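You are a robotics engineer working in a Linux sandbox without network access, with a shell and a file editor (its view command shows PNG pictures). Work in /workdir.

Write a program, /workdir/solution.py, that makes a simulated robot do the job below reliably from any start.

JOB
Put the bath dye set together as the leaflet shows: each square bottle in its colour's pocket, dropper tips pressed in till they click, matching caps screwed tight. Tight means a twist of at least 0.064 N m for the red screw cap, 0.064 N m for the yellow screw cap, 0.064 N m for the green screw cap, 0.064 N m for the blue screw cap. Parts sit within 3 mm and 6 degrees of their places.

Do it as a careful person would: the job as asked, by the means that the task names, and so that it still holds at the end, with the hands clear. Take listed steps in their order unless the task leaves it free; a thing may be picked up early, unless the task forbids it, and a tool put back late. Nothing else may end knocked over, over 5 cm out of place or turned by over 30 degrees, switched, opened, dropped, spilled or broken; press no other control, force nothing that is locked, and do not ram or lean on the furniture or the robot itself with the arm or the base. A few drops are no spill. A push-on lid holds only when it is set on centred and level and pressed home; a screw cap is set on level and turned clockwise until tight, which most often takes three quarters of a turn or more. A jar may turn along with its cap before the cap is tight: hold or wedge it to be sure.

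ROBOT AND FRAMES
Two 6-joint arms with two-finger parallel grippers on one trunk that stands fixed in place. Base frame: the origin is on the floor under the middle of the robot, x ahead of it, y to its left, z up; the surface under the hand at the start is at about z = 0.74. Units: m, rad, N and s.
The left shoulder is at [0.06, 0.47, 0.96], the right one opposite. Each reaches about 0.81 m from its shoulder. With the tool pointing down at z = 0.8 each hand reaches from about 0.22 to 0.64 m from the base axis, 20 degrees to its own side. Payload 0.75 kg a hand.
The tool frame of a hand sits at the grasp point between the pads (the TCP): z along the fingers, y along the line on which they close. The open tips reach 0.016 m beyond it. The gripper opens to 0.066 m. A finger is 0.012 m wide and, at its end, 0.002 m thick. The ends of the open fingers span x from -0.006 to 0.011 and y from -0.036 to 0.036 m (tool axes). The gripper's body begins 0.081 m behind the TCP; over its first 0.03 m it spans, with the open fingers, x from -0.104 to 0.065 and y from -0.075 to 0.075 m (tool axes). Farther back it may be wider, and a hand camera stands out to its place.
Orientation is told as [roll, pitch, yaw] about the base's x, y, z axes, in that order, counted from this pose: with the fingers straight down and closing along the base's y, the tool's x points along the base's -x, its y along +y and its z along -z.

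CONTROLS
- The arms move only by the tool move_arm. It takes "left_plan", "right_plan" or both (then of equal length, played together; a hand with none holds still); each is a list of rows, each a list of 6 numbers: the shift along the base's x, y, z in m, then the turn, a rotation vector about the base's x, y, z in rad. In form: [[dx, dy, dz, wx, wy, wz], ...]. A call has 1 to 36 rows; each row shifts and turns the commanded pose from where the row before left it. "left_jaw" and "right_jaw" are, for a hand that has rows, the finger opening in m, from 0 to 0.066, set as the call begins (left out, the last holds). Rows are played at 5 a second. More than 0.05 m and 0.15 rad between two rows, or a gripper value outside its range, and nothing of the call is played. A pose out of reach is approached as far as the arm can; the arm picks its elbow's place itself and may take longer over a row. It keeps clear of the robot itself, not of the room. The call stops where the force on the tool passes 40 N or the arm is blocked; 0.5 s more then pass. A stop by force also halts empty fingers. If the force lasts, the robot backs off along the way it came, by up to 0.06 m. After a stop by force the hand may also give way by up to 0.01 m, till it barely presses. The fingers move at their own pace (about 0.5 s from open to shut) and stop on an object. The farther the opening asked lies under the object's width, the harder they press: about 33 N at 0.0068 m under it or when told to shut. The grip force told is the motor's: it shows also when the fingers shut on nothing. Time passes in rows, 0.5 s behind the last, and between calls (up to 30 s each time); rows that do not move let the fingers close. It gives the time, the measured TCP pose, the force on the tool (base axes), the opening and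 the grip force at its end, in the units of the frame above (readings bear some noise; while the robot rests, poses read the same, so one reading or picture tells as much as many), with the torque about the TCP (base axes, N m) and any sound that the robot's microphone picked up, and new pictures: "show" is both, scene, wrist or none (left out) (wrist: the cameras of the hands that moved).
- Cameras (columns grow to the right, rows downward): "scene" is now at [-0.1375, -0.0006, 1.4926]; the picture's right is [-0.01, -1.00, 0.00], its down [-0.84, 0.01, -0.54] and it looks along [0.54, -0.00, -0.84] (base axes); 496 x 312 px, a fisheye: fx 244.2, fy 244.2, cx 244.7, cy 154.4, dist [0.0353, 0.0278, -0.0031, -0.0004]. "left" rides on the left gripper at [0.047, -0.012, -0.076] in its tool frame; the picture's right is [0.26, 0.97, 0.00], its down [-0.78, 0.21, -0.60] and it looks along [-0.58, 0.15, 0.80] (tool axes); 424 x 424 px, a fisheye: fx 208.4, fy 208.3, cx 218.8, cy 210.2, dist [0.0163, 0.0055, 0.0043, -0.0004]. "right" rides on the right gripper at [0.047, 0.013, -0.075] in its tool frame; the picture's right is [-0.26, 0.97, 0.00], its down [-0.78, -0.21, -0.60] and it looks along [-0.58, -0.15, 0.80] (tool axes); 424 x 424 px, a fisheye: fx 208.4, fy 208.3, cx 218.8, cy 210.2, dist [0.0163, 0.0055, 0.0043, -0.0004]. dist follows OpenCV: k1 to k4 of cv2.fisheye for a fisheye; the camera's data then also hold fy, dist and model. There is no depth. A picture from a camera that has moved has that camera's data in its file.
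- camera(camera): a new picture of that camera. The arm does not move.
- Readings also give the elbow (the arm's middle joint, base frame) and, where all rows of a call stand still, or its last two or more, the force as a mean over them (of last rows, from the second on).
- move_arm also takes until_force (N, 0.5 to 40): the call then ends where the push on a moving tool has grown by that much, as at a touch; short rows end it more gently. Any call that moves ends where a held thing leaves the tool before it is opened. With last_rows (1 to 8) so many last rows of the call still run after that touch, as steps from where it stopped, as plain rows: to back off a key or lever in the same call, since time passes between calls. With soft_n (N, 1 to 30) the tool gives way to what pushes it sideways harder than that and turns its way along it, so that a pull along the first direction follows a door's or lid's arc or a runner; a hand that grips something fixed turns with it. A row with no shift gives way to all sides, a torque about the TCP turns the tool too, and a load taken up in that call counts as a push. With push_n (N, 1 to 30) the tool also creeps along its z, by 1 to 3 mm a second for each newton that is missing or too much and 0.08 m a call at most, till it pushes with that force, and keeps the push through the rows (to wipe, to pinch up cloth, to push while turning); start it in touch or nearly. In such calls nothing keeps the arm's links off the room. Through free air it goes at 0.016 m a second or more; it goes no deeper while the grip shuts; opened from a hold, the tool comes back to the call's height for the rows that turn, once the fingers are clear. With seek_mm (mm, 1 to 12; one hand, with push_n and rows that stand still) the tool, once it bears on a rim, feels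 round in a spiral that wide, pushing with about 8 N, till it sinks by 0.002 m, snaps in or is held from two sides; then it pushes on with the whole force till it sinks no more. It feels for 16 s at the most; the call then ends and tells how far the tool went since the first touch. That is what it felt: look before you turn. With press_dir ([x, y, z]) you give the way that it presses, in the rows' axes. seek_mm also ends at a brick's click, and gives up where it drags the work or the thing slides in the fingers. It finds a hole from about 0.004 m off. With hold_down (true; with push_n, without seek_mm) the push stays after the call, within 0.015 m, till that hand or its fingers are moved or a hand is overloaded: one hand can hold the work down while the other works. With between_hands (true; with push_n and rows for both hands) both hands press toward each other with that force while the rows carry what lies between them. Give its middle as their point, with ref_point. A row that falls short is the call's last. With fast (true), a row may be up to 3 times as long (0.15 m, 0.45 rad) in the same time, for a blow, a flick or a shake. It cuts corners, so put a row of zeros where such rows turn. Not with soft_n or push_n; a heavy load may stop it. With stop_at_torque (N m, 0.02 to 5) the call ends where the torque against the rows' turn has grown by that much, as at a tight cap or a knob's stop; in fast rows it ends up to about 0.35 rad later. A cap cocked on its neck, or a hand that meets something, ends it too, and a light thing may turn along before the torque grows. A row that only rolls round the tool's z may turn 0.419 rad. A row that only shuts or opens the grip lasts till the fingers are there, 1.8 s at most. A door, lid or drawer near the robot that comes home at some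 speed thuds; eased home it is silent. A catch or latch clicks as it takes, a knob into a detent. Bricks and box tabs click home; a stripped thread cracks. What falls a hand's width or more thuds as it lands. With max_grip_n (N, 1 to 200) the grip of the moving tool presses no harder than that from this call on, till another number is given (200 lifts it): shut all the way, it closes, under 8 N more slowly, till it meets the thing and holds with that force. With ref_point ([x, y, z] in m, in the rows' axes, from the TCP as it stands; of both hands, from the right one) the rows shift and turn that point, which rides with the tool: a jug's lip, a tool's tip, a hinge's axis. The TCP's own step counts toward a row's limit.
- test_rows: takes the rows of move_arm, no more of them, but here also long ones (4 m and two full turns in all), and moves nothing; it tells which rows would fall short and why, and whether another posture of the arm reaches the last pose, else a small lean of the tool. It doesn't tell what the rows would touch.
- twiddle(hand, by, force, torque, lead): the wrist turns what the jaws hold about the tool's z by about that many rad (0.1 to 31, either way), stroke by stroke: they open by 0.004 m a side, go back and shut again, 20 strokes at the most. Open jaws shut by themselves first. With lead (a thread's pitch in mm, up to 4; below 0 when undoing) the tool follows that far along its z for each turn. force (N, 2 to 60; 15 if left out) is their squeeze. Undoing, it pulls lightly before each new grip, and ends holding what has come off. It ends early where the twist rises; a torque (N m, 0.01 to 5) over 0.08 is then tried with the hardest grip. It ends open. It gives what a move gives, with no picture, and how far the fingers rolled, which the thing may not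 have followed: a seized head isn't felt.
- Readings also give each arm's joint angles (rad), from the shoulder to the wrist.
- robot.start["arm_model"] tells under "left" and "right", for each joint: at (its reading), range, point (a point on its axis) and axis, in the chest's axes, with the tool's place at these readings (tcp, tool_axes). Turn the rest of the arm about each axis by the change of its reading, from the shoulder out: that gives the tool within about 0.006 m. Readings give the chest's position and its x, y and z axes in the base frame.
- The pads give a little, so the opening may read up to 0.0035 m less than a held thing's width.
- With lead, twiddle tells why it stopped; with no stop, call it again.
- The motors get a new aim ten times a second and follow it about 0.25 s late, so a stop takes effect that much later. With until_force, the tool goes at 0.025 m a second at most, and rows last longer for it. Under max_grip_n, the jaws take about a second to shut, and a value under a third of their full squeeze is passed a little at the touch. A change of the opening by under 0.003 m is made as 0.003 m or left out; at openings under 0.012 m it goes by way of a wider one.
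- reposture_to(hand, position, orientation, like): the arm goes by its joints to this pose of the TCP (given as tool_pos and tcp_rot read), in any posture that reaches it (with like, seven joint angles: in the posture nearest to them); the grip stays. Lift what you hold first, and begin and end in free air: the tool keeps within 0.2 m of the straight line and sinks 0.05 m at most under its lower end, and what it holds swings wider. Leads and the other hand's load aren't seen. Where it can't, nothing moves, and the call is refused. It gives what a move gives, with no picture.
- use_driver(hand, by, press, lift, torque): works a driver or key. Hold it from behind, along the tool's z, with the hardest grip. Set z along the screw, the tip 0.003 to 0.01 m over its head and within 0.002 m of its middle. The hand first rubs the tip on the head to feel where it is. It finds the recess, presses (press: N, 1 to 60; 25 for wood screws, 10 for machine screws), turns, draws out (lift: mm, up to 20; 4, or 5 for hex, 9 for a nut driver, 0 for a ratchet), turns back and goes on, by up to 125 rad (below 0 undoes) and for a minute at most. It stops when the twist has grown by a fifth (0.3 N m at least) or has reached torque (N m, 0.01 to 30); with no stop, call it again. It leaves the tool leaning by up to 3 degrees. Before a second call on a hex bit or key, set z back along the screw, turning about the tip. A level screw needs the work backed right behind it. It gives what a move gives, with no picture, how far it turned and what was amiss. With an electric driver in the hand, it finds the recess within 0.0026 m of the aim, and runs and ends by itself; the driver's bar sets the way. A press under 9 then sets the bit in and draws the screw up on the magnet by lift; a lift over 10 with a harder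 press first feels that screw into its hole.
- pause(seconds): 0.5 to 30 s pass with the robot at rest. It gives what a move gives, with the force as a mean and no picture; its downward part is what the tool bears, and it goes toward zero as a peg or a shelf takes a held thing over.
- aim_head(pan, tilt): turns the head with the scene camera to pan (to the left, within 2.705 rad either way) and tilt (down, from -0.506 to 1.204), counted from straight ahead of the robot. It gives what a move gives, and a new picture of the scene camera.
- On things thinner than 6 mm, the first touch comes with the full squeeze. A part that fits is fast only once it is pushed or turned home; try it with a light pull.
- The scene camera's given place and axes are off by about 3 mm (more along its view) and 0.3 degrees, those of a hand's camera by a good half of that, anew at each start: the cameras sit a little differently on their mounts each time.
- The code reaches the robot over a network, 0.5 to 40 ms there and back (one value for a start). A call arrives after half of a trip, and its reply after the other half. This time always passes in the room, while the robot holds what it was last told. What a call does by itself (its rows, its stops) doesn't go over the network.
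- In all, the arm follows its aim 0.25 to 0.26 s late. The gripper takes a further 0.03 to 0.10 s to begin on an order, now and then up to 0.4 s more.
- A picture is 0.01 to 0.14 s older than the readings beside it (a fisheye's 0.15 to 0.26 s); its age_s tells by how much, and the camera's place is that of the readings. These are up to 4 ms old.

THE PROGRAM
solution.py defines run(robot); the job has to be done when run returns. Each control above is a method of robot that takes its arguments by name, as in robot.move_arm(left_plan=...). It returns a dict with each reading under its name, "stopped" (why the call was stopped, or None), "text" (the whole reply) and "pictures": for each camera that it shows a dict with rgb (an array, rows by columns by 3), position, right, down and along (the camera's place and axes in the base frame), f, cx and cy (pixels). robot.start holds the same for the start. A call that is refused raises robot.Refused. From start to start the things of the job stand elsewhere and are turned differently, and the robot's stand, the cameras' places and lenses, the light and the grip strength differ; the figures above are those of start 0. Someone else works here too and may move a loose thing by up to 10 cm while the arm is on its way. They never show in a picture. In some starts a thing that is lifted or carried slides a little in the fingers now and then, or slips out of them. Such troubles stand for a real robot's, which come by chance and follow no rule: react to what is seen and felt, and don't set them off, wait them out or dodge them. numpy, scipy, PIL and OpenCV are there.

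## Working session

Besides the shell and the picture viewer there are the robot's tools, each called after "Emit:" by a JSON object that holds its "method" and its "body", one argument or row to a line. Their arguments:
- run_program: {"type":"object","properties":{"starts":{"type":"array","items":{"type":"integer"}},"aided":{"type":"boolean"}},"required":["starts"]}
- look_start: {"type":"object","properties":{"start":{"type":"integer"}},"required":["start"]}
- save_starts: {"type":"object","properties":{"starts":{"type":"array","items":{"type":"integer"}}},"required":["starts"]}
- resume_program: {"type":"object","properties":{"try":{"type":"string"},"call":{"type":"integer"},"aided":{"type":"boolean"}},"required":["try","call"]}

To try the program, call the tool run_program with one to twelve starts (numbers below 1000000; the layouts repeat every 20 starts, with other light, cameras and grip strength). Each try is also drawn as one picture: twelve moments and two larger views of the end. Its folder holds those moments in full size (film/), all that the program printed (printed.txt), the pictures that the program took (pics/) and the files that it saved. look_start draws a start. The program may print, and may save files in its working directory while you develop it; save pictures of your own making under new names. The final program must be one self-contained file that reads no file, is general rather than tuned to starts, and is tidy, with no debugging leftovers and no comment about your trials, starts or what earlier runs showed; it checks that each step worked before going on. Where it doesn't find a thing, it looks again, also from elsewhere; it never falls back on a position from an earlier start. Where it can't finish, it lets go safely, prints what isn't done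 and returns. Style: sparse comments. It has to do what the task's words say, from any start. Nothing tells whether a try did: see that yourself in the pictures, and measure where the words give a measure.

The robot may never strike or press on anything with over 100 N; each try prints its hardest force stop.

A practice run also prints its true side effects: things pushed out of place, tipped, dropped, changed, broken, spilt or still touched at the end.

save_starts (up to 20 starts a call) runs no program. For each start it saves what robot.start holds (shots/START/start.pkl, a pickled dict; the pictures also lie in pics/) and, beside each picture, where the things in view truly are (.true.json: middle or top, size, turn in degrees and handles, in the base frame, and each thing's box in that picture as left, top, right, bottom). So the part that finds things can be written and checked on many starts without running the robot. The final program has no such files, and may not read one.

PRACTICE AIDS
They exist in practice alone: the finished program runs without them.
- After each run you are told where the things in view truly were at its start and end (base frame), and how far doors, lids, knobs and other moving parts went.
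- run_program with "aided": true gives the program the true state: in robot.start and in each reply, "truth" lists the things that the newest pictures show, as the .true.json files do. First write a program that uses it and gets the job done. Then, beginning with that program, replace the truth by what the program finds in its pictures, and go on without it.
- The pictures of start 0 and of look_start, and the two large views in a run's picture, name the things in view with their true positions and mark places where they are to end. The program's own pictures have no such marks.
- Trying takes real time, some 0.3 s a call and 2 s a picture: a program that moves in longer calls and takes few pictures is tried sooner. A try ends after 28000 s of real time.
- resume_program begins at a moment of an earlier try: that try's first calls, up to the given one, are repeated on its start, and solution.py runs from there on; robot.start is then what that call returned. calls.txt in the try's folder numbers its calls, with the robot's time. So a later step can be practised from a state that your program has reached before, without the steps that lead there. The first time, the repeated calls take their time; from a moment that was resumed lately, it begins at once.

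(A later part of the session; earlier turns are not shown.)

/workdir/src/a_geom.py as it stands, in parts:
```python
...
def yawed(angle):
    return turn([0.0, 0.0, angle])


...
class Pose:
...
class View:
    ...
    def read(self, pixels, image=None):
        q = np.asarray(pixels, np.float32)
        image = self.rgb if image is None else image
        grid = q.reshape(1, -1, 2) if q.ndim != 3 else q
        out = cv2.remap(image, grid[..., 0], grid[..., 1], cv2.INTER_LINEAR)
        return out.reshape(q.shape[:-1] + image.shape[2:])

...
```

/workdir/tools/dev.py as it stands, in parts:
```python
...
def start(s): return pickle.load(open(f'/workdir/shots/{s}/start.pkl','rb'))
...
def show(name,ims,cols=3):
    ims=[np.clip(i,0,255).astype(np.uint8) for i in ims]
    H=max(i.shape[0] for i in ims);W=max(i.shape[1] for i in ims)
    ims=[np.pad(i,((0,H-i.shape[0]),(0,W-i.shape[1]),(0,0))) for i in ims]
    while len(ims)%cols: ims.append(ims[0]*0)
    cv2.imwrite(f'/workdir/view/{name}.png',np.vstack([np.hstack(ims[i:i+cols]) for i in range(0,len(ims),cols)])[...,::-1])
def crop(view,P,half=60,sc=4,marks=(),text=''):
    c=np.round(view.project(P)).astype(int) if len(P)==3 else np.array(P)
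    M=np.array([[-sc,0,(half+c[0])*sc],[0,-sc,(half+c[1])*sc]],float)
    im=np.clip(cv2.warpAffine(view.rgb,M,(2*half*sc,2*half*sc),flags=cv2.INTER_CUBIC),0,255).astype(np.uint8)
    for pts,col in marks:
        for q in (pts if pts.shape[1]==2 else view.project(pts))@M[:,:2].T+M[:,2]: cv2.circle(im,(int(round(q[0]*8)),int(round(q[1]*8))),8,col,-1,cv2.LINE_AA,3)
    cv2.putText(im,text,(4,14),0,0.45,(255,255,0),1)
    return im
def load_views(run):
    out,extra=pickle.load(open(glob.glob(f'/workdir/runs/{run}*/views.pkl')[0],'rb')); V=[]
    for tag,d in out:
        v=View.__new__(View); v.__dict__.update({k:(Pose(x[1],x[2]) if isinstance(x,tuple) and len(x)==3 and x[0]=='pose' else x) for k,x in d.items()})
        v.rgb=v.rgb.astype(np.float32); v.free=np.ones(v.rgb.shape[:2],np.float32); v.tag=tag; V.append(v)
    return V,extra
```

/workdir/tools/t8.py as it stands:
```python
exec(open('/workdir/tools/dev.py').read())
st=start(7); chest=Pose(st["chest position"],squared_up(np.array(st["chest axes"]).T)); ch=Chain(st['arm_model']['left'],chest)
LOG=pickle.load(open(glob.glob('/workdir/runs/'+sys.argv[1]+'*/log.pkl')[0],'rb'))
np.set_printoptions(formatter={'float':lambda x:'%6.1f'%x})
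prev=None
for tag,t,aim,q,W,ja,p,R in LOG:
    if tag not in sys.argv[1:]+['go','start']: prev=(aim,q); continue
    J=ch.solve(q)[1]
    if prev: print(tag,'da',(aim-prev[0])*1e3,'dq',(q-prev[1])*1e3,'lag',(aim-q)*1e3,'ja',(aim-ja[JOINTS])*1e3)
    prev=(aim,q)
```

```bash
cd /workdir && python3 tools/t8.py 009 yaw j2 j4 j0 | cut -c1-200
```

```text
go da [ -88.0 -546.4 1270.3    0.2 -737.8  -86.4] dq [ -84.0 -504.4 1269.8   -0.3 -738.4  -96.6] lag [  -3.9  -41.9    0.5    0.6    0.6   10.2] ja [  -3.9  -42.6    1.9    0.7   -1.2   10.1]
yaw da [   0.0   -0.0    0.0   -0.0   -0.0    0.0] dq [  -0.0   -0.9    2.0   -0.0   -1.0   -0.0] lag [  -3.9  -41.0   -1.4    0.6    1.6   10.3] ja [  -3.9  -42.6   -0.1    0.7    0.8   10.1]
yaw da [  -0.0   -0.2    0.3    0.2   -0.6  599.9] dq [   7.5   -2.2    0.7   -2.0    0.1  580.7] lag [ -11.4  -39.0   -1.8    2.7    0.9   29.4] ja [ -11.0  -38.8   -1.8    2.8    0.2   29.0]
yaw da [   0.1   -0.2    0.3   -0.1   -0.6  600.1] dq [  -4.7   -0.8   -0.3    2.5   -3.0  607.5] lag [  -6.6  -38.4   -1.3    0.1    3.3   22.0] ja [  -5.9  -37.0   -1.5   -1.3    3.6   24.1]
yaw da [   0.1   -0.1    0.1   -0.4   -0.4  600.3] dq [  -6.4   -0.6   -0.1    0.5    2.4  613.4] lag [  -0.1  -37.9   -1.1   -0.8    0.5    8.9] ja [  -0.8  -37.1   -2.4    0.3    1.3    8.4]
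yaw da [  -0.1    0.1   -0.1    0.4    0.4 -600.3] dq [   1.4   -0.5   -0.3   -0.6    0.9 -583.3] lag [  -1.6  -37.4   -0.9    0.2    0.0   -8.0] ja [  -1.9  -36.0   -2.5    0.7    1.6   -9.9]
yaw da [  -0.1    0.2   -0.3    0.1    0.6 -600.1] dq [   0.1   -1.2    1.2   -0.5   -0.9 -597.0] lag [  -1.7  -36.0   -2.4    0.8    1.5  -11.1] ja [  -2.0  -35.8   -2.8    0.8    2.2  -11.0]
yaw da [   0.0    0.2   -0.3   -0.2    0.6 -599.9] dq [   0.9   -1.1    0.8    0.1    0.4 -603.5] lag [  -2.6  -34.7   -3.6    0.5    1.7   -7.5] ja [  -1.9  -35.6   -3.1   -1.3    2.8   -4.9]
yaw da [   0.1    0.1   -0.2   -0.4    0.4 -599.7] dq [  -0.5   -1.2    1.7   -0.1   -1.7 -602.4] lag [  -2.1  -33.3   -5.5    0.1    3.8   -4.9] ja [  -1.9  -33.5   -5.3    0.2    3.2   -4.7]
yaw da [   0.1    0.1   -0.1   -0.5    0.1 -599.7] dq [  -0.1   -0.4    1.4   -1.6   -0.2 -599.1] lag [  -1.8  -32.9   -7.0    1.2    4.1   -5.5] ja [  -1.7  -33.4   -7.4   -0.3    3.2   -5.3]
yaw da [   0.1   -0.1    0.1   -0.4   -0.3 -599.7] dq [  -0.2   -0.4   -0.1   -1.2    0.3 -598.5] lag [  -1.5  -32.6   -6.9    1.9    3.4   -6.7] ja [  -0.6  -33.5   -7.3    1.3    2.9   -5.0]
yaw da [  -0.1    0.1   -0.1    0.4    0.3  599.7] dq [  -0.7   -0.4   -0.4    4.3    3.8  583.4] lag [  -1.0  -32.1   -6.6   -1.9   -0.1    9.6] ja [  -0.7  -31.4   -7.4   -2.3   -0.8   10.7]
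yaw da [  -0.2   -0.2    0.3    0.9   -0.4 1199.4] dq [  -0.9   -0.2   -0.1   -2.5   -5.0 1202.7] lag [  -0.2  -32.1   -6.2    1.5    4.4    6.4] ja [  -0.9  -31.6   -7.1    0.7    5.8    5.1]
go da [  -0.0   -0.0    0.0    0.0   -0.0   -0.0] dq [  -0.2    0.3   -1.2    0.5    3.7    1.5] lag [   0.0  -32.4   -4.9    1.0    0.7    4.9] ja [  -0.9  -31.6   -7.1    0.7    2.8    4.1]
j2 da [   0.0   25.4    3.0    0.0    0.0    0.0] dq [  -0.3   -0.9    1.5    1.4   -2.2    2.2] lag [   0.3   -6.1   -3.5   -0.4    3.0    2.7] ja [  -0.9   -6.2   -4.1    0.7    2.8    0.1]
j2 da [   0.0   14.0    3.0    0.0    0.0    0.0] dq [   0.4    5.9    6.3   -2.1   -1.2    1.1] lag [  -0.2    2.1   -6.8    1.7    4.1    1.6] ja [  -0.9    2.8   -6.1    0.7    2.8    2.1]
j2 da [   0.0  -14.0    3.0    0.0    0.0    0.0] dq [   0.0    1.5   -0.5   -0.7    3.5    2.3] lag [  -0.2  -13.4   -3.2    2.4    0.7   -0.6] ja [  -0.9  -13.2   -5.1    2.7    0.8   -1.9]
j2 da [   0.0   14.0    3.0    0.0    0.0    0.0] dq [   0.5    3.9   -0.6    1.0    2.2   -0.1] lag [  -0.7   -3.3    0.3    1.4   -1.6   -0.5] ja [  -0.9   -3.2   -2.1    2.7    0.8   -1.9]
j2 da [   0.0  -14.0    3.0    0.0    0.0    0.0] dq [  -0.3    1.1    2.5    0.6    0.6   -2.7] lag [  -0.3  -18.4    0.8    0.8   -2.2    2.2] ja [  -0.9  -17.2   -1.1    0.7   -1.2    0.1]
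j2 da [   0.0   14.0    3.0    0.0    0.0    0.0] dq [   0.5   -1.2    3.0   -0.4    0.4    0.6] lag [  -0.8   -3.2    0.8    1.2   -2.6    1.6] ja [  -0.9   -3.2    1.9    0.7   -4.2    2.1]
j2 da [   0.0  -14.0    3.0    0.0    0.0    0.0] dq [  -0.9    0.3    4.2    1.9   -1.9   -1.8] lag [   0.1  -17.4   -0.4   -0.7   -0.8    3.4] ja [  -0.9  -17.2   -0.1    0.7   -1.2    2.1]
j2 da [   0.0   14.0    3.0    0.0    0.0    0.0] dq [   0.5    1.8    1.5   -1.8    0.4   -0.8] lag [  -0.5   -5.3    1.1    1.1   -1.2    4.2] ja [  -0.9   -4.2   -0.1    0.7   -1.2    4.1]
j2 da [   0.0  -14.0   -3.0    0.0    0.0    0.0] dq [  -0.1   -0.1    0.5   -0.0   -0.4   -0.1] lag [  -0.4  -19.2   -2.4    1.1   -0.8    4.3] ja [  -0.9  -18.2   -3.1    0.7   -1.2    4.1]
j2 da [   0.0   14.0   -3.0    0.0    0.0    0.0] dq [   0.1   -0.0    0.4   -1.6   -1.5    2.9] lag [  -0.5   -5.1   -5.8    2.7    0.8    1.4] ja [  -0.9   -4.2   -6.1    2.7   -1.2    2.1]
j2 da [   0.0  -14.0   -3.0    0.0    0.0    0.0] dq [  -0.2    0.0   -0.4    3.1   -0.0   -1.5] lag [  -0.3  -19.2   -8.4   -0.3    0.8    2.9] ja [  -0.9  -18.2   -8.1   -1.3   -1.2    2.1]
j2 da [   0.0   14.0   -3.0    0.0    0.0    0.0] dq [  -0.0   -0.2   -0.2   -0.5   -2.4    0.3] lag [  -0.3   -4.9  -11.3    0.1    3.2    2.6] ja [  -0.9   -4.2  -11.1   -1.3    2.8    2.1]
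j2 da [   0.0  -14.0   -3.0    0.0    0.0    0.0] dq [  -0.4    0.3   -0.6   -0.0    0.3   -0.3] lag [   0.1  -19.3  -13.7    0.2    3.0    3.0] ja [  -0.9  -18.2  -14.1    0.7    2.8    2.1]
j2 da [   0.0   14.0   -3.0    0.0    0.0    0.0] dq [   0.1    0.3   -7.5    0.6    1.5   -0.0] lag [  -0.0   -5.6   -9.1   -0.4    1.5    3.0] ja [  -0.9   -4.2  -10.1    0.7    0.8    2.1]
j2 da [   0.0  -14.0   -3.0    0.0    0.0    0.0] dq [   0.8    0.1   -7.0    1.3    5.3   -0.7] lag [  -0.8  -19.7   -5.1   -1.7   -3.8    3.7] ja [  -0.9  -20.2   -6.1   -1.3   -4.2    4.1]
j2 da [   0.0   14.0   -3.0    0.0    0.0    0.0] dq [  -0.1    0.7   -1.6    0.6    0.1   -0.4] lag [  -0.7   -6.3   -6.5   -2.4   -3.9    4.1] ja [  -0.9   -6.2   -7.1   -1.3   -2.2    5.1]
j2 da [   0.0  -14.0   -3.0    0.0    0.0    0.0] dq [   0.2   -0.2    0.3   -1.8   -1.3    0.0] lag [  -0.9  -20.1   -9.8   -0.6   -2.6    4.1] ja [  -0.9  -20.2  -10.1   -1.3   -2.2    5.1]
j2 da [   0.0   14.0   -3.0    0.0    0.0    0.0] dq [  -0.8    0.2   -4.2    0.1   -0.9    3.3] lag [  -0.1   -6.3   -8.6   -0.7   -1.7    0.8] ja [  -0.9   -6.2  -11.1   -1.3   -1.2    0.1]
j2 da [   0.0  -14.0   -3.0    0.0    0.0    0.0] dq [   0.4    0.2   -1.6   -1.7    0.2    1.2] lag [  -0.5  -20.5  -10.0    1.1   -1.9   -0.4] ja [  -0.9  -20.2  -12.1    0.7   -1.2    0.1]
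j2 da [   0.0   14.0   -3.0    0.0    0.0    0.0] dq [  -0.6   -0.1   -6.1    1.8   -1.2   -1.2] lag [   0.1   -6.5   -6.9   -0.8   -0.6    0.8] ja [  -0.9   -6.2   -8.1    0.7    0.8    0.1]
j2 da [   0.0  -14.0   -3.0    0.0    0.0    0.0] dq [   0.6   -0.2   -3.1   -1.7    2.1    1.4] lag [  -0.6  -20.3   -6.8    1.0   -2.7   -0.6] ja [  -0.9  -20.2   -6.1    0.7   -2.2   -1.9]
j2 da [   0.0   14.0   -3.0    0.0    0.0    0.0] dq [   0.3    0.3   -1.0    0.0    0.6    0.2] lag [  -0.8   -6.6   -8.8    0.9   -3.3   -0.8] ja [  -0.9   -6.2   -9.1    0.7   -2.2   -1.9]
j2 da [   0.0  -14.0   -3.0    0.0    0.0    0.0] dq [  -0.2    0.1   -1.4    0.2   -2.3   -0.2] lag [  -0.6  -20.8  -10.4    0.8   -1.0   -0.6] ja [  -0.9  -20.2  -12.1    0.7    0.8   -1.9]
j2 da [   0.0   14.0   -3.0    0.0    0.0    0.0] dq [  -0.1   -0.7   -2.7    0.3   -3.8   -0.1] lag [  -0.5   -6.0  -10.7    0.5    2.8   -0.5] ja [  -0.9   -6.2  -10.1    0.7    0.8    0.1]
j2 da [   0.0  -14.0    3.0    0.0    0.0    0.0] dq [  -0.2    1.4   -4.2    0.9    8.3   -0.7] lag [  -0.3  -21.5   -3.6   -0.5   -5.6    0.2] ja [  -0.9  -20.2   -5.1    0.7   -4.2    0.1]
j2 da [   0.0   14.0    3.0    0.0    0.0    0.0] dq [   0.2   -0.2    0.3    0.1   -3.7   -1.8] lag [  -0.5   -7.3   -0.8   -0.6   -1.9    2.0] ja [  -0.9   -6.2   -2.1   -1.3   -1.2    2.1]
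j2 da [   0.0  -14.0    3.0    0.0    0.0    0.0] dq [   0.0   -0.3    0.8    0.0   -0.6    0.0] lag [  -0.5  -21.0    1.3   -0.6   -1.3    2.0] ja [  -0.9  -20.2    0.9   -1.3   -1.2    2.1]
j2 da [   0.0   14.0    3.0    0.0    0.0    0.0] dq [   0.7    0.6    2.3   -1.9   -0.5    1.5] lag [  -1.2   -7.6    2.0    1.3   -0.8    0.5] ja [  -0.9   -6.2    1.9    0.7   -1.2    2.1]
j2 da [   0.0  -14.0    3.0    0.0    0.0    0.0] dq [  -0.8    1.3    0.9    0.9    3.4   -1.3] lag [  -0.4  -22.9    4.1    0.4   -4.2    1.7] ja [  -0.9  -22.2    1.9    0.7   -1.2    2.1]
j2 da [   0.0   14.0    3.0    0.0    0.0    0.0] dq [  -0.1   -1.5   10.6    2.0   -6.5   -1.0] lag [  -0.4   -7.4   -3.5   -1.6    2.3    2.8] ja [  -0.9   -8.2   -4.1   -1.3    2.8    2.1]
j2 da [   0.0  -14.0    3.0    0.0    0.0    0.0] dq [   0.1    0.5    1.4    0.5    0.8   -0.2] lag [  -0.4  -21.9   -1.9   -2.1    1.4    3.0] ja [  -0.9  -22.2   -3.1   -1.3    2.8    2.1]
j2 da [   0.0   14.0    3.0    0.0    0.0    0.0] dq [   0.3   -0.4    9.5   -3.2   -5.0    1.6] lag [  -0.7   -7.5   -8.3    1.2    6.4    1.3] ja [  -0.9   -8.2   -9.1    0.7    5.8    2.1]
j4 da [   0.0  -14.0    0.0    0.0    2.0    0.0] dq [   0.3    0.5   -0.8   -0.1    9.0    0.1] lag [  -1.0  -21.9   -7.5    1.3   -0.5    1.2] ja [  -0.9  -22.2   -9.1    0.7    0.8    2.1]
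j4 da [   0.0   14.0    0.0    0.0    2.0    0.0] dq [   0.2   -0.5    1.1   -0.4   -3.4    1.4] lag [  -1.2   -7.5   -8.6    1.7    4.9   -0.2] ja [  -0.9   -8.2   -9.1    0.7    4.8    2.1]
j4 da [   0.0  -14.0    0.0    0.0    2.0    0.0] dq [  -0.2   -0.4    0.9    0.9    5.1   -1.8] lag [  -1.0  -21.1   -9.5    0.8    1.8    1.6] ja [  -0.9  -22.2   -9.1    0.7    1.8    2.1]
j4 da [   0.0   14.0    0.0    0.0    2.0    0.0] dq [  -0.6    0.5   -0.4    1.7    1.1   -1.4] lag [  -0.3   -7.5   -9.2   -0.9    2.7    3.0] ja [  -0.9   -8.2  -10.1    0.7    3.8    2.1]
j4 da [   0.0  -14.0    0.0    0.0    2.0    0.0] dq [   0.2    0.5   -0.2    0.6    4.0   -1.2] lag [  -0.5  -22.0   -8.9   -1.6    0.8    4.2] ja [  -0.9  -22.2   -9.1   -1.3    0.8    4.1]
j4 da [   0.0   14.0    0.0    0.0    2.0    0.0] dq [  -0.2    0.2   -0.3    0.6   -0.6   -0.4] lag [  -0.3   -8.2   -8.6   -2.2    3.4    4.7] ja [  -0.9   -8.2   -9.1   -1.3    3.8    4.1]
j4 da [   0.0  -14.0    0.0    0.0    2.0    0.0] dq [   0.5   -0.5   -0.0   -1.3   10.8    1.7] lag [  -0.8  -21.6   -8.6   -0.9   -5.4    3.0] ja [  -0.9  -22.2   -9.1   -1.3   -4.2    4.1]
j4 da [   0.0   14.0    0.0    0.0    2.0    0.0] dq [   0.2   -0.1    0.3   -1.4   -3.6   -0.1] lag [  -1.0   -7.5   -8.9    0.5    0.3    3.0] ja [  -0.9   -8.2   -9.1   -1.3    0.8    4.1]
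j4 da [   0.0  -14.0    0.0    0.0   -2.0    0.0] dq [  -0.2   -0.2    0.4    0.1   -0.2    0.8] lag [  -0.8  -21.3   -9.3    0.5   -1.5    2.2] ja [  -0.9  -20.2  -10.1    0.7   -1.2    2.1]
j4 da [   0.0   14.0    0.0    0.0   -2.0    0.0] dq [   0.3    0.1   -0.1    0.0    0.0    0.3] lag [  -1.1   -7.4   -9.2    0.4   -3.6    1.9] ja [  -0.9   -6.2  -10.1    0.7   -3.2    2.1]
j4 da [   0.0  -14.0    0.0    0.0   -2.0    0.0] dq [  -0.2    0.1   -1.4   -0.5   -1.5    0.1] lag [  -0.9  -21.4   -7.8    0.9   -4.1    1.8] ja [  -0.9  -20.2   -9.1    0.7   -5.2    2.1]
j4 da [   0.0   14.0    0.0    0.0   -2.0    0.0] dq [   0.6   -0.0   -0.4   -1.7   -0.8    1.4] lag [  -1.5   -7.4   -7.5    2.6   -5.3    0.4] ja [  -0.9   -6.2   -7.1    0.7   -5.2    2.1]
j4 da [   0.0  -14.0    0.0    0.0   -2.0    0.0] dq [  -0.5    0.1   -1.3    1.8   -6.2   -2.1] lag [  -1.0  -21.5   -6.2    0.9   -1.1    2.5] ja [  -0.9  -22.2   -7.1    0.7   -0.2    2.1]
j4 da [   0.0   14.0    0.0    0.0   -2.0    0.0] dq [  -0.0    0.6   -0.6   -0.0    0.0   -0.0] lag [  -0.9   -8.0   -5.6    0.9   -3.1    2.6] ja [  -0.9   -8.2   -7.1    0.7   -2.2    2.1]
j4 da [   0.0  -14.0    0.0    0.0   -2.0    0.0] dq [   0.3   -0.5    0.5   -1.7   -1.1    1.1] lag [  -1.3  -21.5   -6.1    2.6   -4.0    1.4] ja [  -0.9  -22.2   -7.1    0.7   -4.2    2.1]
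j4 da [   0.0   14.0    0.0    0.0   -2.0    0.0] dq [  -0.6   -0.7    0.8    1.3   -1.7   -1.1] lag [  -0.7   -6.8   -6.9    1.3   -4.3    2.5] ja [  -0.9   -8.2   -7.1    0.7   -4.2    2.1]
j4 da [   0.0  -14.0    0.0    0.0   -2.0    0.0] dq [  -0.2    1.1   -3.3    2.4   -2.5   -1.1] lag [  -0.5  -21.9   -3.6   -1.0   -3.8    3.6] ja [  -0.9  -22.2   -5.1    0.7   -3.2    4.1]
j4 da [   0.0   14.0    0.0    0.0   -2.0    0.0] dq [   0.8   -0.5    0.7   -1.4   -5.0    4.5] lag [  -1.3   -7.4   -4.3    0.4   -0.8   -0.9] ja [  -0.9   -8.2   -5.1    0.7   -1.2    0.1]
j4 da [   0.0  -14.0    0.0    0.0   -2.0    0.0] dq [  -0.2    0.6   -1.0   -0.7    1.2    0.1] lag [  -1.0  -22.0   -3.3    1.0   -4.1   -0.9] ja [  -0.9  -22.2   -5.1    0.7   -3.2    0.1]
j4 da [   0.0   14.0    0.0    0.0   -2.0    0.0] dq [  -0.9   -0.2    0.3    0.5   -0.9   -3.1] lag [  -0.2   -7.8   -3.7    0.5   -5.1    2.1] ja [  -0.9   -8.2   -5.1    0.7   -3.2    2.1]
j4 da [   0.0  -14.0    0.0    0.0   -2.0    0.0] dq [  -1.8    1.0   -1.0    1.6    1.1   -3.5] lag [   1.6  -22.8   -2.7   -1.1   -8.3    5.6] ja [   1.1  -22.2   -5.1   -1.3   -5.2    5.1]
j4 da [   0.0   14.0    0.0    0.0   -2.0    0.0] dq [  -0.3   -1.2    1.9    0.8   -5.1   -0.6] lag [   1.9   -7.6   -4.6   -1.9   -5.1    6.3] ja [   1.1   -8.2   -5.1   -1.3   -4.2    5.1]
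j4 da [   0.0  -14.0    0.0    0.0   -2.0    0.0] dq [   0.3   -0.3   -0.3   -1.8   -0.6    1.1] lag [   1.6  -21.4   -4.3   -0.2   -6.6    5.2] ja [   1.1  -22.2   -5.1   -1.3   -6.2    5.1]
j4 da [   0.0   14.0    0.0    0.0   -2.0    0.0] dq [  -0.3    0.6   -0.5    0.6   -5.9   -1.5] lag [   2.0   -8.0   -3.8   -0.7   -2.6    6.6] ja [   1.1   -8.2   -3.1    0.7   -1.2    5.1]
j4 da [   0.0  -14.0    0.0    0.0    2.0    0.0] dq [   0.3    0.1   -0.1   -0.6    0.8    1.5] lag [   1.7  -22.0   -3.7   -0.1   -1.5    5.1] ja [   1.1  -22.2   -3.1    0.7   -1.2    5.1]
j4 da [   0.0   14.0    0.0    0.0    2.0    0.0] dq [  -0.6   -0.1    0.2    0.0   -0.1    0.4] lag [   2.3   -7.9   -3.9   -0.1    0.6    4.7] ja [   1.1   -8.2   -3.1    0.7    0.8    4.1]
j4 da [   0.0  -14.0    0.0    0.0    2.0    0.0] dq [   1.2    0.7   -1.1   -2.6    3.6    2.2] lag [   1.1  -22.6   -2.8    2.4   -1.0    2.5] ja [   1.1  -22.2   -3.1    0.7   -0.2    4.1]
j4 da [   0.0   14.0    0.0    0.0    2.0    0.0] dq [  -0.4   -0.3    0.5   -0.0   -0.2   -0.4] lag [   1.6   -8.3   -3.3    2.4    1.2    2.9] ja [   1.1   -8.2   -3.1    2.7    1.8    4.1]
j4 da [   0.0  -14.0    0.0    0.0    2.0    0.0] dq [   0.9    0.2   -0.3   -1.7    3.9    1.6] lag [   0.7  -22.5   -3.0    4.1   -0.6    1.3] ja [   1.1  -22.2   -3.1    2.7   -0.2    2.1]
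j4 da [   0.0   14.0    0.0    0.0    2.0    0.0] dq [  -0.2   -0.5    0.8    3.0   -0.8   -3.5] lag [   0.9   -8.0   -3.9    1.2    2.1    4.8] ja [   1.1   -8.2   -3.1    0.7    1.8    4.1]
j4 da [   0.0  -14.0    0.0    0.0    2.0    0.0] dq [   0.5    0.1    0.3   -0.6    0.4    1.7] lag [   0.4  -22.1   -4.2    1.7    3.7    3.1] ja [   1.1  -22.2   -3.1    0.7    2.8    4.1]
j4 da [   0.0   14.0    0.0    0.0    2.0    0.0] dq [  -0.7    0.3    2.1    3.5   -0.1   -3.2] lag [   1.1   -8.4   -6.3   -1.7    5.8    6.4] ja [   1.1   -8.2   -7.1   -1.3    5.8    5.1]
j0 da [   1.0  -14.0    0.0    0.0    0.0    0.0] dq [   0.5    1.4   -1.4   -1.2    6.6    0.9] lag [   1.5  -23.8   -5.0   -0.5   -0.8    5.5] ja [   2.1  -22.2   -7.1   -1.3    0.8    5.1]
j0 da [   1.0   14.0    0.0    0.0    0.0    0.0] dq [  -0.5   -0.3    4.7   -0.0   -4.4   -0.5] lag [   3.1   -9.5   -9.7   -0.4    3.6    6.0] ja [   3.1   -8.2  -12.1   -1.3    4.8    5.1]
j0 da [   1.0  -14.0    0.0    0.0    0.0    0.0] dq [   2.1   -1.4    2.6    0.1    2.4    4.0] lag [   2.0  -22.1  -12.2   -0.5    1.1    2.0] ja [   2.1  -22.2  -12.1    0.7    0.8    2.1]
j0 da [   1.0   14.0    0.0    0.0    0.0    0.0] dq [   0.1    0.2   -0.4    0.0    0.2    0.1] lag [   2.8   -8.3  -11.8   -0.5    1.0    1.9] ja [   3.1   -8.2  -12.1   -1.3    0.8    2.1]
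j0 da [   1.0  -14.0    0.0    0.0    0.0    0.0] dq [   3.0    1.1   -5.4   -1.6    3.1    3.7] lag [   0.9  -23.5   -6.4    1.1   -2.1   -1.8] ja [   1.1  -22.2   -7.1    0.7   -2.2   -2.9]
j0 da [   1.0   14.0    0.0    0.0    0.0    0.0] dq [   0.2    0.3   -2.0    0.0    1.7    0.2] lag [   1.7   -9.7   -4.4    1.0   -3.8   -2.0] ja [   2.1   -8.2   -7.1    0.7   -2.2   -2.9]
j0 da [   1.0  -14.0    0.0    0.0    0.0    0.0] dq [   1.3   -0.6    1.0   -1.8   -1.6    1.1] lag [   1.3  -23.2   -5.4    2.8   -2.3   -3.2] ja [   1.1  -22.2   -7.1    2.7   -2.2   -2.9]
j0 da [   1.0   14.0    0.0    0.0    0.0    0.0] dq [  -0.3    0.0    0.2    1.0   -3.2   -0.7] lag [   2.6   -9.2   -5.6    1.8    0.9   -2.5] ja [   2.1   -8.2   -7.1    2.7    2.8   -1.9]
j0 da [  -1.0  -14.0    0.0    0.0    0.0    0.0] dq [  -0.3   -0.3    0.9    3.1   -1.0   -0.6] lag [   1.9  -22.9   -6.5   -1.3    2.0   -1.8] ja [   1.1  -22.2   -7.1    0.7    2.8   -1.9]
j0 da [  -1.0   14.0    0.0    0.0    0.0    0.0] dq [   0.1   -0.6    1.6   -0.4   -3.9    1.3] lag [   0.8   -8.3   -8.1   -0.9    5.8   -3.1] ja [   0.1   -8.2   -7.1   -1.3    4.8   -1.9]
j0 da [  -1.0  -14.0    0.0    0.0    0.0    0.0] dq [  -0.0    0.5   -0.7    1.3    3.6   -1.7] lag [  -0.1  -22.8   -7.4   -2.2    2.2   -1.5] ja [  -0.9  -22.2   -9.1   -1.3    2.8   -1.9]
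j0 da [  -1.0   14.0    0.0    0.0    0.0    0.0] dq [   0.3   -1.0    1.7   -1.9   -1.9   -0.8] lag [  -1.4   -7.8   -9.2   -0.4    4.1   -0.6] ja [  -1.9   -8.2   -9.1   -1.3    2.8   -1.9]
j0 da [  -1.0  -14.0    0.0    0.0    0.0    0.0] dq [  -0.7    1.0   -2.0    0.4    3.8   -2.0] lag [  -1.7  -22.7   -7.2   -0.7    0.3    1.3] ja [  -0.9  -22.2   -9.1   -2.3    0.8    2.1]
j0 da [  -1.0   14.0    0.0    0.0    0.0    0.0] dq [  -0.8    0.1   -0.0    0.8   -4.5   -1.0] lag [  -1.9   -8.9   -7.1   -1.5    4.8    2.4] ja [  -1.9   -8.2   -9.1   -2.3    4.8    4.1]
j0 da [  -1.0  -14.0    0.0    0.0    0.0    0.0] dq [  -0.9    0.5   -0.8    1.9    1.5    1.2] lag [  -2.0  -23.4   -6.4   -3.4    3.4    1.1] ja [  -2.9  -22.2   -9.1   -2.3    4.8    0.1]
j0 da [  -1.0   14.0    0.0    0.0    0.0    0.0] dq [   0.6   -1.0    4.2   -4.5   -6.2    1.6] lag [  -3.6   -8.4  -10.5    1.1    9.5   -0.5] ja [  -3.9   -8.2  -10.1    0.7    9.8    0.1]
j0 da [  -1.0  -14.0    0.0    0.0    0.0    0.0] dq [   0.1    0.1   -2.5    0.0    7.5   -1.1] lag [  -4.7  -22.4   -8.0    1.0    2.1    0.6] ja [  -4.9  -22.2   -7.1    0.7    0.8    0.1]
j0 da [  -1.0   14.0    0.0    0.0    0.0    0.0] dq [  -1.8    1.1   -2.5    0.5   -0.9    2.0] lag [  -3.9   -9.6   -5.6    0.5    3.0   -1.5] ja [  -3.9   -8.2   -7.1    0.7    4.8   -1.9]
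j0 da [  -1.0  -14.0    0.0    0.0    0.0    0.0] dq [  -3.5   -0.6   -0.1    2.3    2.4   -6.6] lag [  -1.4  -23.0   -5.5   -1.8    0.5    5.1] ja [  -1.9  -22.2   -7.1   -1.3    0.8    4.1]
j0 da [  -1.0   14.0    0.0    0.0    0.0    0.0] dq [  -0.1   -0.4    0.7   -1.5   -1.5    5.6] lag [  -2.3   -8.6   -6.2   -0.4    2.0   -0.5] ja [  -2.9   -8.2   -5.1   -1.3    0.8   -1.9]
j0 da [  -1.0  -14.0    0.0    0.0    0.0    0.0] dq [  -1.4    1.1   -3.7    1.6    3.8   -3.2] lag [  -1.9  -23.7   -2.5   -2.0   -1.8    2.7] ja [  -1.9  -24.2   -3.1   -1.3   -1.2    4.1]
j0 da [  -1.0   14.0    0.0    0.0    0.0    0.0] dq [  -1.8    0.3    0.5   -1.2   -4.2    3.8] lag [  -1.1   -9.9   -3.0   -0.8    2.4   -1.1] ja [  -0.9  -10.2   -3.1   -1.3    2.8    0.1]
j0 da [  -1.0  -14.0    0.0    0.0    0.0    0.0] dq [   0.1    0.5   -1.2   -0.5    2.9   -0.7] lag [  -2.2  -24.5   -1.8   -0.3   -0.5   -0.4] ja [  -1.9  -24.2   -3.1   -1.3    0.8    0.1]
j0 da [  -1.0   14.0    0.0    0.0    0.0    0.0] dq [  -0.3   -0.1    0.1   -1.0   -0.6   -0.8] lag [  -2.9  -10.4   -1.9    0.6    0.1    0.4] ja [  -2.9  -10.2   -3.1    0.7    0.8    0.1]
j0 da [   1.0  -14.0    0.0    0.0    0.0    0.0] dq [   0.0   -0.7    0.5   -0.4    2.4    0.2] lag [  -2.0  -23.7   -2.4    1.0   -2.2    0.3] ja [  -1.9  -24.2   -3.1    0.7   -2.2    0.1]
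j0 da [   1.0   14.0    0.0    0.0    0.0    0.0] dq [  -0.1    0.0    1.6   -0.1   -6.6    0.1] lag [  -0.9   -9.8   -4.0    1.1    4.4    0.2] ja [  -0.9  -10.2   -3.1    0.7    4.8    0.1]
j0 da [   1.0  -14.0    0.0    0.0    0.0    0.0] dq [  -0.2    0.6   -0.0    0.1    4.5   -0.3] lag [   0.3  -24.3   -4.0    1.0   -0.1    0.5] ja [   0.1  -24.2   -5.1    0.7    0.8    0.1]
j0 da [   1.0   14.0    0.0    0.0    0.0    0.0] dq [   0.6   -1.4    2.3   -0.0   -5.9    0.8] lag [   0.7   -8.9   -6.3    1.1    5.8   -0.2] ja [   1.1  -10.2   -5.1    0.7    4.8    0.1]
j0 da [   1.0  -14.0    0.0    0.0    0.0    0.0] dq [   0.0    1.1   -1.8    0.5    3.5   -0.2] lag [   1.6  -24.0   -4.5    0.6    2.3    0.0] ja [   2.1  -24.2   -5.1    0.7    4.8    0.1]
j0 da [   1.0   14.0    0.0    0.0    0.0    0.0] dq [   0.7   -1.0    2.0   -1.7   -2.2    1.5] lag [   1.9   -9.0   -6.5    2.3    4.5   -1.5] ja [   1.1  -10.2   -5.1    2.7    2.8   -1.9]
j0 da [   1.0  -14.0    0.0    0.0    0.0    0.0] dq [   0.5    0.4   -1.0    1.9    1.8    1.6] lag [   2.4  -23.4   -5.5    0.4    2.7   -3.2] ja [   2.1  -24.2   -5.1    0.7    2.8   -1.9]
j0 da [   1.0   14.0    0.0    0.0    0.0    0.0] dq [   0.3   -0.0    0.4   -0.2   -0.4   -3.6] lag [   3.1   -9.4   -5.9    0.6    3.1    0.5] ja [   3.1  -10.2   -5.1    0.7    2.8    0.1]
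```

View /workdir/runs/009_start7/film.png

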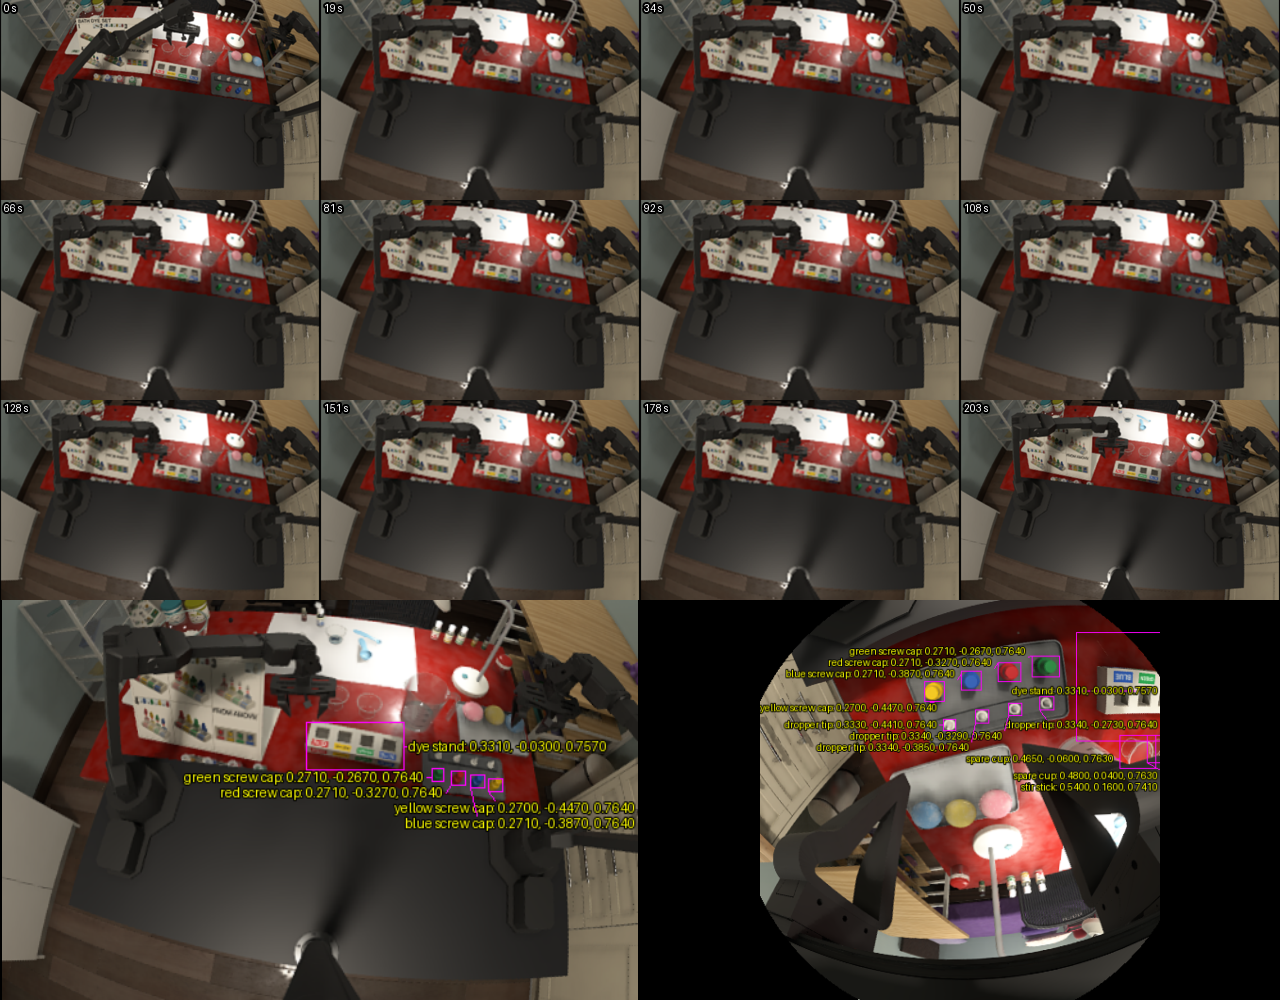

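```bash
cd /workdir && python3 tools/t8.py 009 r s | cut -c1-200 | tail -80 | awk '{ $2=""; print }' | sed 's/ja.*//' | head -60
```

```text
r  [ 13.7 -30.0 -45.9 -48.3 31.3 41.3] dq [ 13.3 0.2 -43.1 -45.9 27.3 45.1] lag [ 2.1 -39.6 -10.1 -2.3 4.2 0.6] 
s  [ 0.0 0.0 0.0 0.0 0.0 0.0] dq [ 0.8 0.1 -2.7 -2.3 2.3 1.7] lag [ 1.3 -39.7 -7.4 -0.0 1.9 -1.1] 
r  [ -3.0 46.0 50.3 91.9 0.3 -91.0] dq [ -4.0 12.5 36.1 88.4 -2.3 -92.0] lag [ 2.3 -6.2 6.8 3.4 4.5 -0.1] 
s  [ 0.0 0.0 0.0 0.0 0.0 0.0] dq [ 0.0 0.9 1.7 1.4 0.8 1.2] lag [ 2.2 -7.1 5.1 2.0 3.7 -1.4] 
r  [ 25.1 -69.6 18.6 -75.9 4.7 53.9] dq [ 21.2 -28.6 16.9 -67.3 4.2 47.7] lag [ 6.1 -48.2 6.9 -6.6 4.2 4.8] 
s  [ 0.0 0.0 0.0 0.0 0.0 0.0] dq [ 1.3 -1.4 2.1 -3.1 -0.3 0.7] lag [ 4.7 -46.8 4.8 -3.5 4.5 4.1] 
r  [ -55.8 38.9 -70.1 -5.1 -19.3 10.6] dq [ -51.2 -1.0 -48.0 -3.4 -11.8 7.0] lag [ 0.2 -6.8 -17.4 -5.3 -3.0 7.7] 
s  [ 0.0 0.0 0.0 0.0 0.0 0.0] dq [ -1.0 0.8 -6.2 -0.1 0.4 -1.0] lag [ 1.2 -7.7 -11.2 -5.2 -3.3 8.7] 
r  [ 31.6 -3.9 96.9 85.7 1.5 0.3] dq [ 27.8 1.2 80.4 78.8 1.0 7.6] lag [ 5.0 -12.8 5.3 1.6 -2.9 1.5] 
s  [ 0.0 0.0 0.0 0.0 0.0 0.0] dq [ 1.7 0.1 1.1 -0.6 -0.3 -0.1] lag [ 3.2 -12.9 4.3 2.2 -2.6 1.6] 
r  [ 7.3 0.5 -86.2 -25.9 -16.0 -34.0] dq [ 8.6 -0.7 -64.8 -24.9 -16.9 -26.3] lag [ 1.9 -11.7 -17.2 1.2 -1.7 -6.1] 
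s  [ 0.0 0.0 0.0 0.0 0.0 0.0] dq [ 0.4 0.2 -6.3 -1.2 -0.9 -0.0] lag [ 1.5 -11.9 -10.8 2.3 -0.8 -6.1] 
r  [ -20.3 50.1 79.9 -36.4 4.6 1.2] dq [ -20.4 38.0 69.4 -29.3 -0.2 -8.0] lag [ 1.6 0.1 -0.3 -4.7 4.0 3.0] 
s  [ 0.0 0.0 0.0 0.0 0.0 0.0] dq [ -0.3 0.8 2.9 -0.1 1.3 -0.5] lag [ 1.9 -0.7 -3.2 -4.6 2.8 3.5] 
r  [ 10.8 -55.2 -54.2 53.2 -34.4 30.1] dq [ 7.4 -18.3 -35.3 42.3 -25.7 31.1] lag [ 5.4 -37.5 -22.2 6.4 -6.0 2.5] 
s  [ 0.0 0.0 0.0 0.0 0.0 0.0] dq [ 0.3 -0.3 -2.4 -0.4 -3.8 0.6] lag [ 5.1 -37.2 -19.8 6.8 -2.2 1.9] 
r  [ -51.0 49.5 39.5 -65.1 64.9 -56.5] dq [ -46.2 13.2 20.1 -53.7 57.5 -51.5] lag [ 0.3 -0.9 -0.3 -4.6 5.3 -3.1] 
s  [ 0.0 0.0 0.0 0.0 0.0 0.0] dq [ -1.0 -0.6 4.9 -0.5 -0.7 -1.0] lag [ 1.4 -0.4 -5.2 -4.1 6.0 -2.1] 
r  [ 25.2 -68.2 -33.7 55.7 -64.6 -0.7] dq [ 20.5 -32.3 -24.1 46.8 -42.2 -3.5] lag [ 6.1 -36.3 -14.7 4.8 -16.4 0.8] 
s  [ 0.0 0.0 0.0 0.0 0.0 0.0] dq [ 1.4 -1.4 -4.9 0.8 0.4 1.2] lag [ 4.8 -35.0 -9.9 4.0 -16.9 -0.4] 
r  [ 6.8 4.8 -36.0 -21.6 6.8 62.0] dq [ 9.0 0.6 -32.4 -18.0 -5.2 64.1] lag [ 2.6 -30.7 -13.4 0.4 -4.8 -2.5] 
s  [ 0.0 0.0 0.0 0.0 0.0 0.0] dq [ 0.4 -1.1 -0.0 -0.6 -1.7 0.6] lag [ 2.2 -29.7 -13.4 1.0 -3.1 -3.1] 
r  [ -20.5 74.4 27.4 -47.5 33.0 25.5] dq [ -15.6 37.6 21.3 -40.5 22.8 19.6] lag [ -2.7 7.1 -7.2 -6.0 7.2 2.9] 
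s  [ 0.0 0.0 0.0 0.0 0.0 0.0] dq [ -0.6 1.5 -0.3 -0.2 2.3 -1.6] lag [ -2.2 5.5 -7.0 -5.8 4.9 4.5] 
r  [ 24.1 1.2 13.5 32.0 -0.9 6.8] dq [ 18.2 14.2 1.8 19.8 6.3 10.4] lag [ 3.7 -7.4 4.7 6.3 -2.3 0.8] 
s  [ 0.0 0.0 0.0 0.0 0.0 0.0] dq [ 0.7 -0.6 2.3 0.1 -1.6 0.7] lag [ 3.0 -6.8 2.4 6.3 -0.6 0.1] 
r  [ 50.9 -49.5 25.8 7.2 -9.1 -20.9] dq [ 46.3 -4.8 23.0 12.2 -8.6 -20.8] lag [ 7.5 -51.4 5.2 1.3 -1.1 0.0] 
s  [ 0.0 0.0 0.0 0.0 0.0 0.0] dq [ 0.8 -1.5 0.7 0.5 -0.0 -1.4] lag [ 6.7 -49.9 4.5 0.8 -1.1 1.4] 
r  [ -53.4 27.4 -4.7 43.5 -41.4 -5.7] dq [ -43.7 -1.2 1.2 41.8 -39.3 -6.1] lag [ -3.0 -21.3 -1.4 2.5 -3.3 1.9] 
s  [ 0.0 0.0 0.0 0.0 0.0 0.0] dq [ -0.2 0.2 -0.3 -0.0 0.1 -0.2] lag [ -2.8 -21.5 -1.1 2.5 -3.5 2.0] 
r  [ 51.3 23.3 -69.6 -6.8 86.6 22.8] dq [ 42.8 4.2 -50.1 -3.8 71.2 24.5] lag [ 5.7 -2.3 -20.6 -0.5 12.0 0.4] 
s  [ 0.0 0.0 0.0 0.0 0.0 0.0] dq [ 0.8 0.4 -4.0 -1.2 5.2 1.4] lag [ 4.9 -2.7 -16.6 0.6 6.8 -1.0] 
r  [ -77.9 0.5 87.5 -4.1 -50.1 -72.5] dq [ -71.1 2.4 79.6 -1.0 -49.9 -74.5] lag [ -1.9 -4.6 -8.7 -2.5 6.5 1.0] 
s  [ 0.0 0.0 0.0 0.0 0.0 0.0] dq [ -0.2 -0.1 1.8 -1.4 -0.2 0.3] lag [ -1.6 -4.6 -10.5 -1.2 6.7 0.8] 
r  [ 65.3 -4.9 -62.4 -28.3 -3.7 69.9] dq [ 61.8 0.4 -54.7 -23.1 0.1 67.9] lag [ 1.9 -9.9 -18.2 -6.4 2.8 2.8] 
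s  [ 0.0 0.0 0.0 0.0 0.0 0.0] dq [ 1.2 0.9 -5.2 -1.4 1.0 2.0] lag [ 0.7 -10.8 -13.0 -5.0 1.8 0.7] 
r  [ -76.1 -19.2 34.8 -51.1 27.6 -91.5] dq [ -71.5 -1.2 17.8 -49.7 21.7 -91.0] lag [ -4.0 -28.7 4.0 -6.3 7.8 0.3] 
s  [ 0.0 0.0 0.0 0.0 0.0 0.0] dq [ -0.8 0.7 0.8 -0.2 -0.2 -2.8] lag [ -3.2 -29.4 3.2 -6.1 8.0 3.0] 
r  [ 71.7 -21.9 31.5 3.8 12.2 5.1] dq [ 64.1 -0.9 30.7 0.3 13.0 2.8] lag [ 4.4 -50.4 4.0 -2.6 7.2 5.2] 
s  [ 0.0 0.0 0.0 0.0 0.0 0.0] dq [ 1.4 -2.0 2.7 -0.9 -1.4 -0.1] lag [ 3.0 -48.4 1.3 -1.7 8.6 5.3] 
r  [ -41.4 -8.2 3.7 49.6 -58.2 17.5] dq [ -33.2 -13.6 5.2 40.1 -42.4 22.7] lag [ -5.2 -43.1 -0.3 7.8 -7.3 0.1] 
s  [ 0.0 0.0 0.0 0.0 0.0 0.0] dq [ -1.0 -1.8 2.7 2.1 -3.2 0.1] lag [ -4.2 -41.3 -2.9 5.7 -4.0 0.0] 
r  [ 54.4 -20.4 -84.2 -27.4 32.7 31.2] dq [ 45.4 -24.5 -55.9 -17.2 16.6 28.0] lag [ 4.7 -37.2 -31.2 -4.5 12.1 3.3] 
s  [ 0.0 0.0 0.0 0.0 0.0 0.0] dq [ 0.7 -1.2 -3.6 -0.4 2.0 0.9] lag [ 4.0 -36.0 -27.6 -4.1 10.1 2.4] 
r  [ -7.8 33.5 16.4 12.5 23.2 7.2] dq [ -2.2 1.6 -1.3 7.1 25.2 3.1] lag [ -1.6 -4.2 -9.9 1.3 8.0 6.5] 
s  [ 0.0 0.0 0.0 0.0 0.0 0.0] dq [ -1.2 1.9 -1.6 1.4 3.1 0.1] lag [ -0.4 -6.0 -8.3 -0.2 4.9 6.5] 
r  [ 14.9 -19.1 26.4 18.1 3.0 -48.1] dq [ 11.2 -1.3 23.0 14.9 -2.6 -34.8] lag [ 3.3 -23.8 -4.9 3.1 10.5 -6.8] 
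s  [ 0.0 0.0 0.0 0.0 0.0 0.0] dq [ 0.1 -0.5 3.2 1.2 -0.7 0.5] lag [ 3.2 -23.4 -8.1 1.9 11.2 -7.3] 
r  [ -55.3 54.1 -51.0 22.9 -43.3 68.4] dq [ -46.9 37.7 -46.5 20.9 -28.4 58.0] lag [ -5.1 -7.0 -12.6 3.9 -3.7 3.1] 
s  [ 0.0 0.0 0.0 0.0 0.0 0.0] dq [ -0.9 1.3 -2.3 1.2 -0.6 -1.3] lag [ -4.2 -8.3 -10.3 2.7 -3.0 4.4] 
r  [ -39.7 -54.5 3.6 -17.0 -14.2 -12.7] dq [ -42.2 -17.0 -1.5 -9.7 -14.9 -7.5] lag [ -1.7 -45.8 -5.3 -4.6 -2.3 -0.8] 
s  [ 0.0 0.0 0.0 0.0 0.0 0.0] dq [ -0.5 -1.7 1.0 -1.2 -1.3 1.0] lag [ -1.2 -44.2 -6.3 -3.4 -0.9 -1.8] 
r  [ 93.4 -23.8 78.6 -59.3 10.7 -27.3] dq [ 87.2 -23.5 69.9 -56.5 7.8 -28.9] lag [ 5.0 -44.5 2.5 -6.2 2.0 -0.2] 
s  [ 0.0 0.0 0.0 0.0 0.0 0.0] dq [ 0.4 -1.5 3.1 -0.6 0.6 -1.4] lag [ 4.7 -43.0 -0.6 -5.7 1.4 1.2] 
r  [ -45.5 85.0 -8.9 24.9 -11.1 43.3] dq [ -34.2 41.1 1.5 15.0 -13.1 40.4] lag [ -6.7 0.8 -11.0 4.2 3.4 4.1] 
s  [ 0.0 0.0 0.0 0.0 0.0 0.0] dq [ -1.7 4.3 -0.5 2.6 0.1 0.9] lag [ -5.0 -3.5 -10.5 1.6 3.3 3.3] 
r  [ 39.2 -46.6 -43.1 68.6 4.6 -68.0] dq [ 33.1 -8.8 -37.0 66.0 1.9 -55.3] lag [ 1.1 -41.3 -16.6 4.2 6.0 -9.4] 
s  [ 0.0 0.0 0.0 0.0 0.0 0.0] dq [ 1.2 -1.1 -1.5 0.7 1.7 1.0] lag [ -0.0 -40.2 -15.2 3.5 4.3 -10.4] 
r  [ -0.1 30.2 32.4 -3.7 61.0 56.6] dq [ 0.1 -0.9 8.9 0.8 58.6 40.6] lag [ -0.2 -9.1 8.3 -1.0 6.6 5.6] 
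s  [ 0.0 0.0 0.0 0.0 0.0 0.0] dq [ -0.0 0.0 1.1 -0.4 3.2 1.9] lag [ -0.2 -9.1 7.2 -0.5 3.4 3.6] 
```

```bash
cd /workdir && cat > tools/t9.py <<'E'
exec(open('/workdir/tools/dev.py').read())
V,ex=load_views('007'); st=start(7)
ims=[]
c=np.array([0.4,0.329,0.74]); P=Pose(c,yawed(np.radians(1)))
def seg(a,b): return P(np.linspace(a,b,25))
def marks(top):
    return [(np.concatenate([seg((-.0965,s*.21,0),(top,s*.21,.265)) for s in(-1,1)]+[seg((-.0965,-.21,0),(-.0965,.21,0)),seg((top,-.21,.265),(top,.21,.265))]),(0,255,0)),(np.concatenate([seg((-.0965,s*.21,0),(.0965,s*.21,0)) for s in(-1,1)]+[seg((.0965,-.21,0),(.0965,.21,0))]),(0,255,255))]
top=float(sys.argv[1])
for i in (2,5,10,20,30,39):
    ims.append(crop(V[i],(212,212),210,1.5 if 0 else 2,marks(top),str(i)))
show('f',[cv2.resize(i,None,fx=.75,fy=.75,interpolation=cv2.INTER_AREA) for i in ims],3)
E
python3 tools/t9.py 0.038
```

```text
(no output)
```

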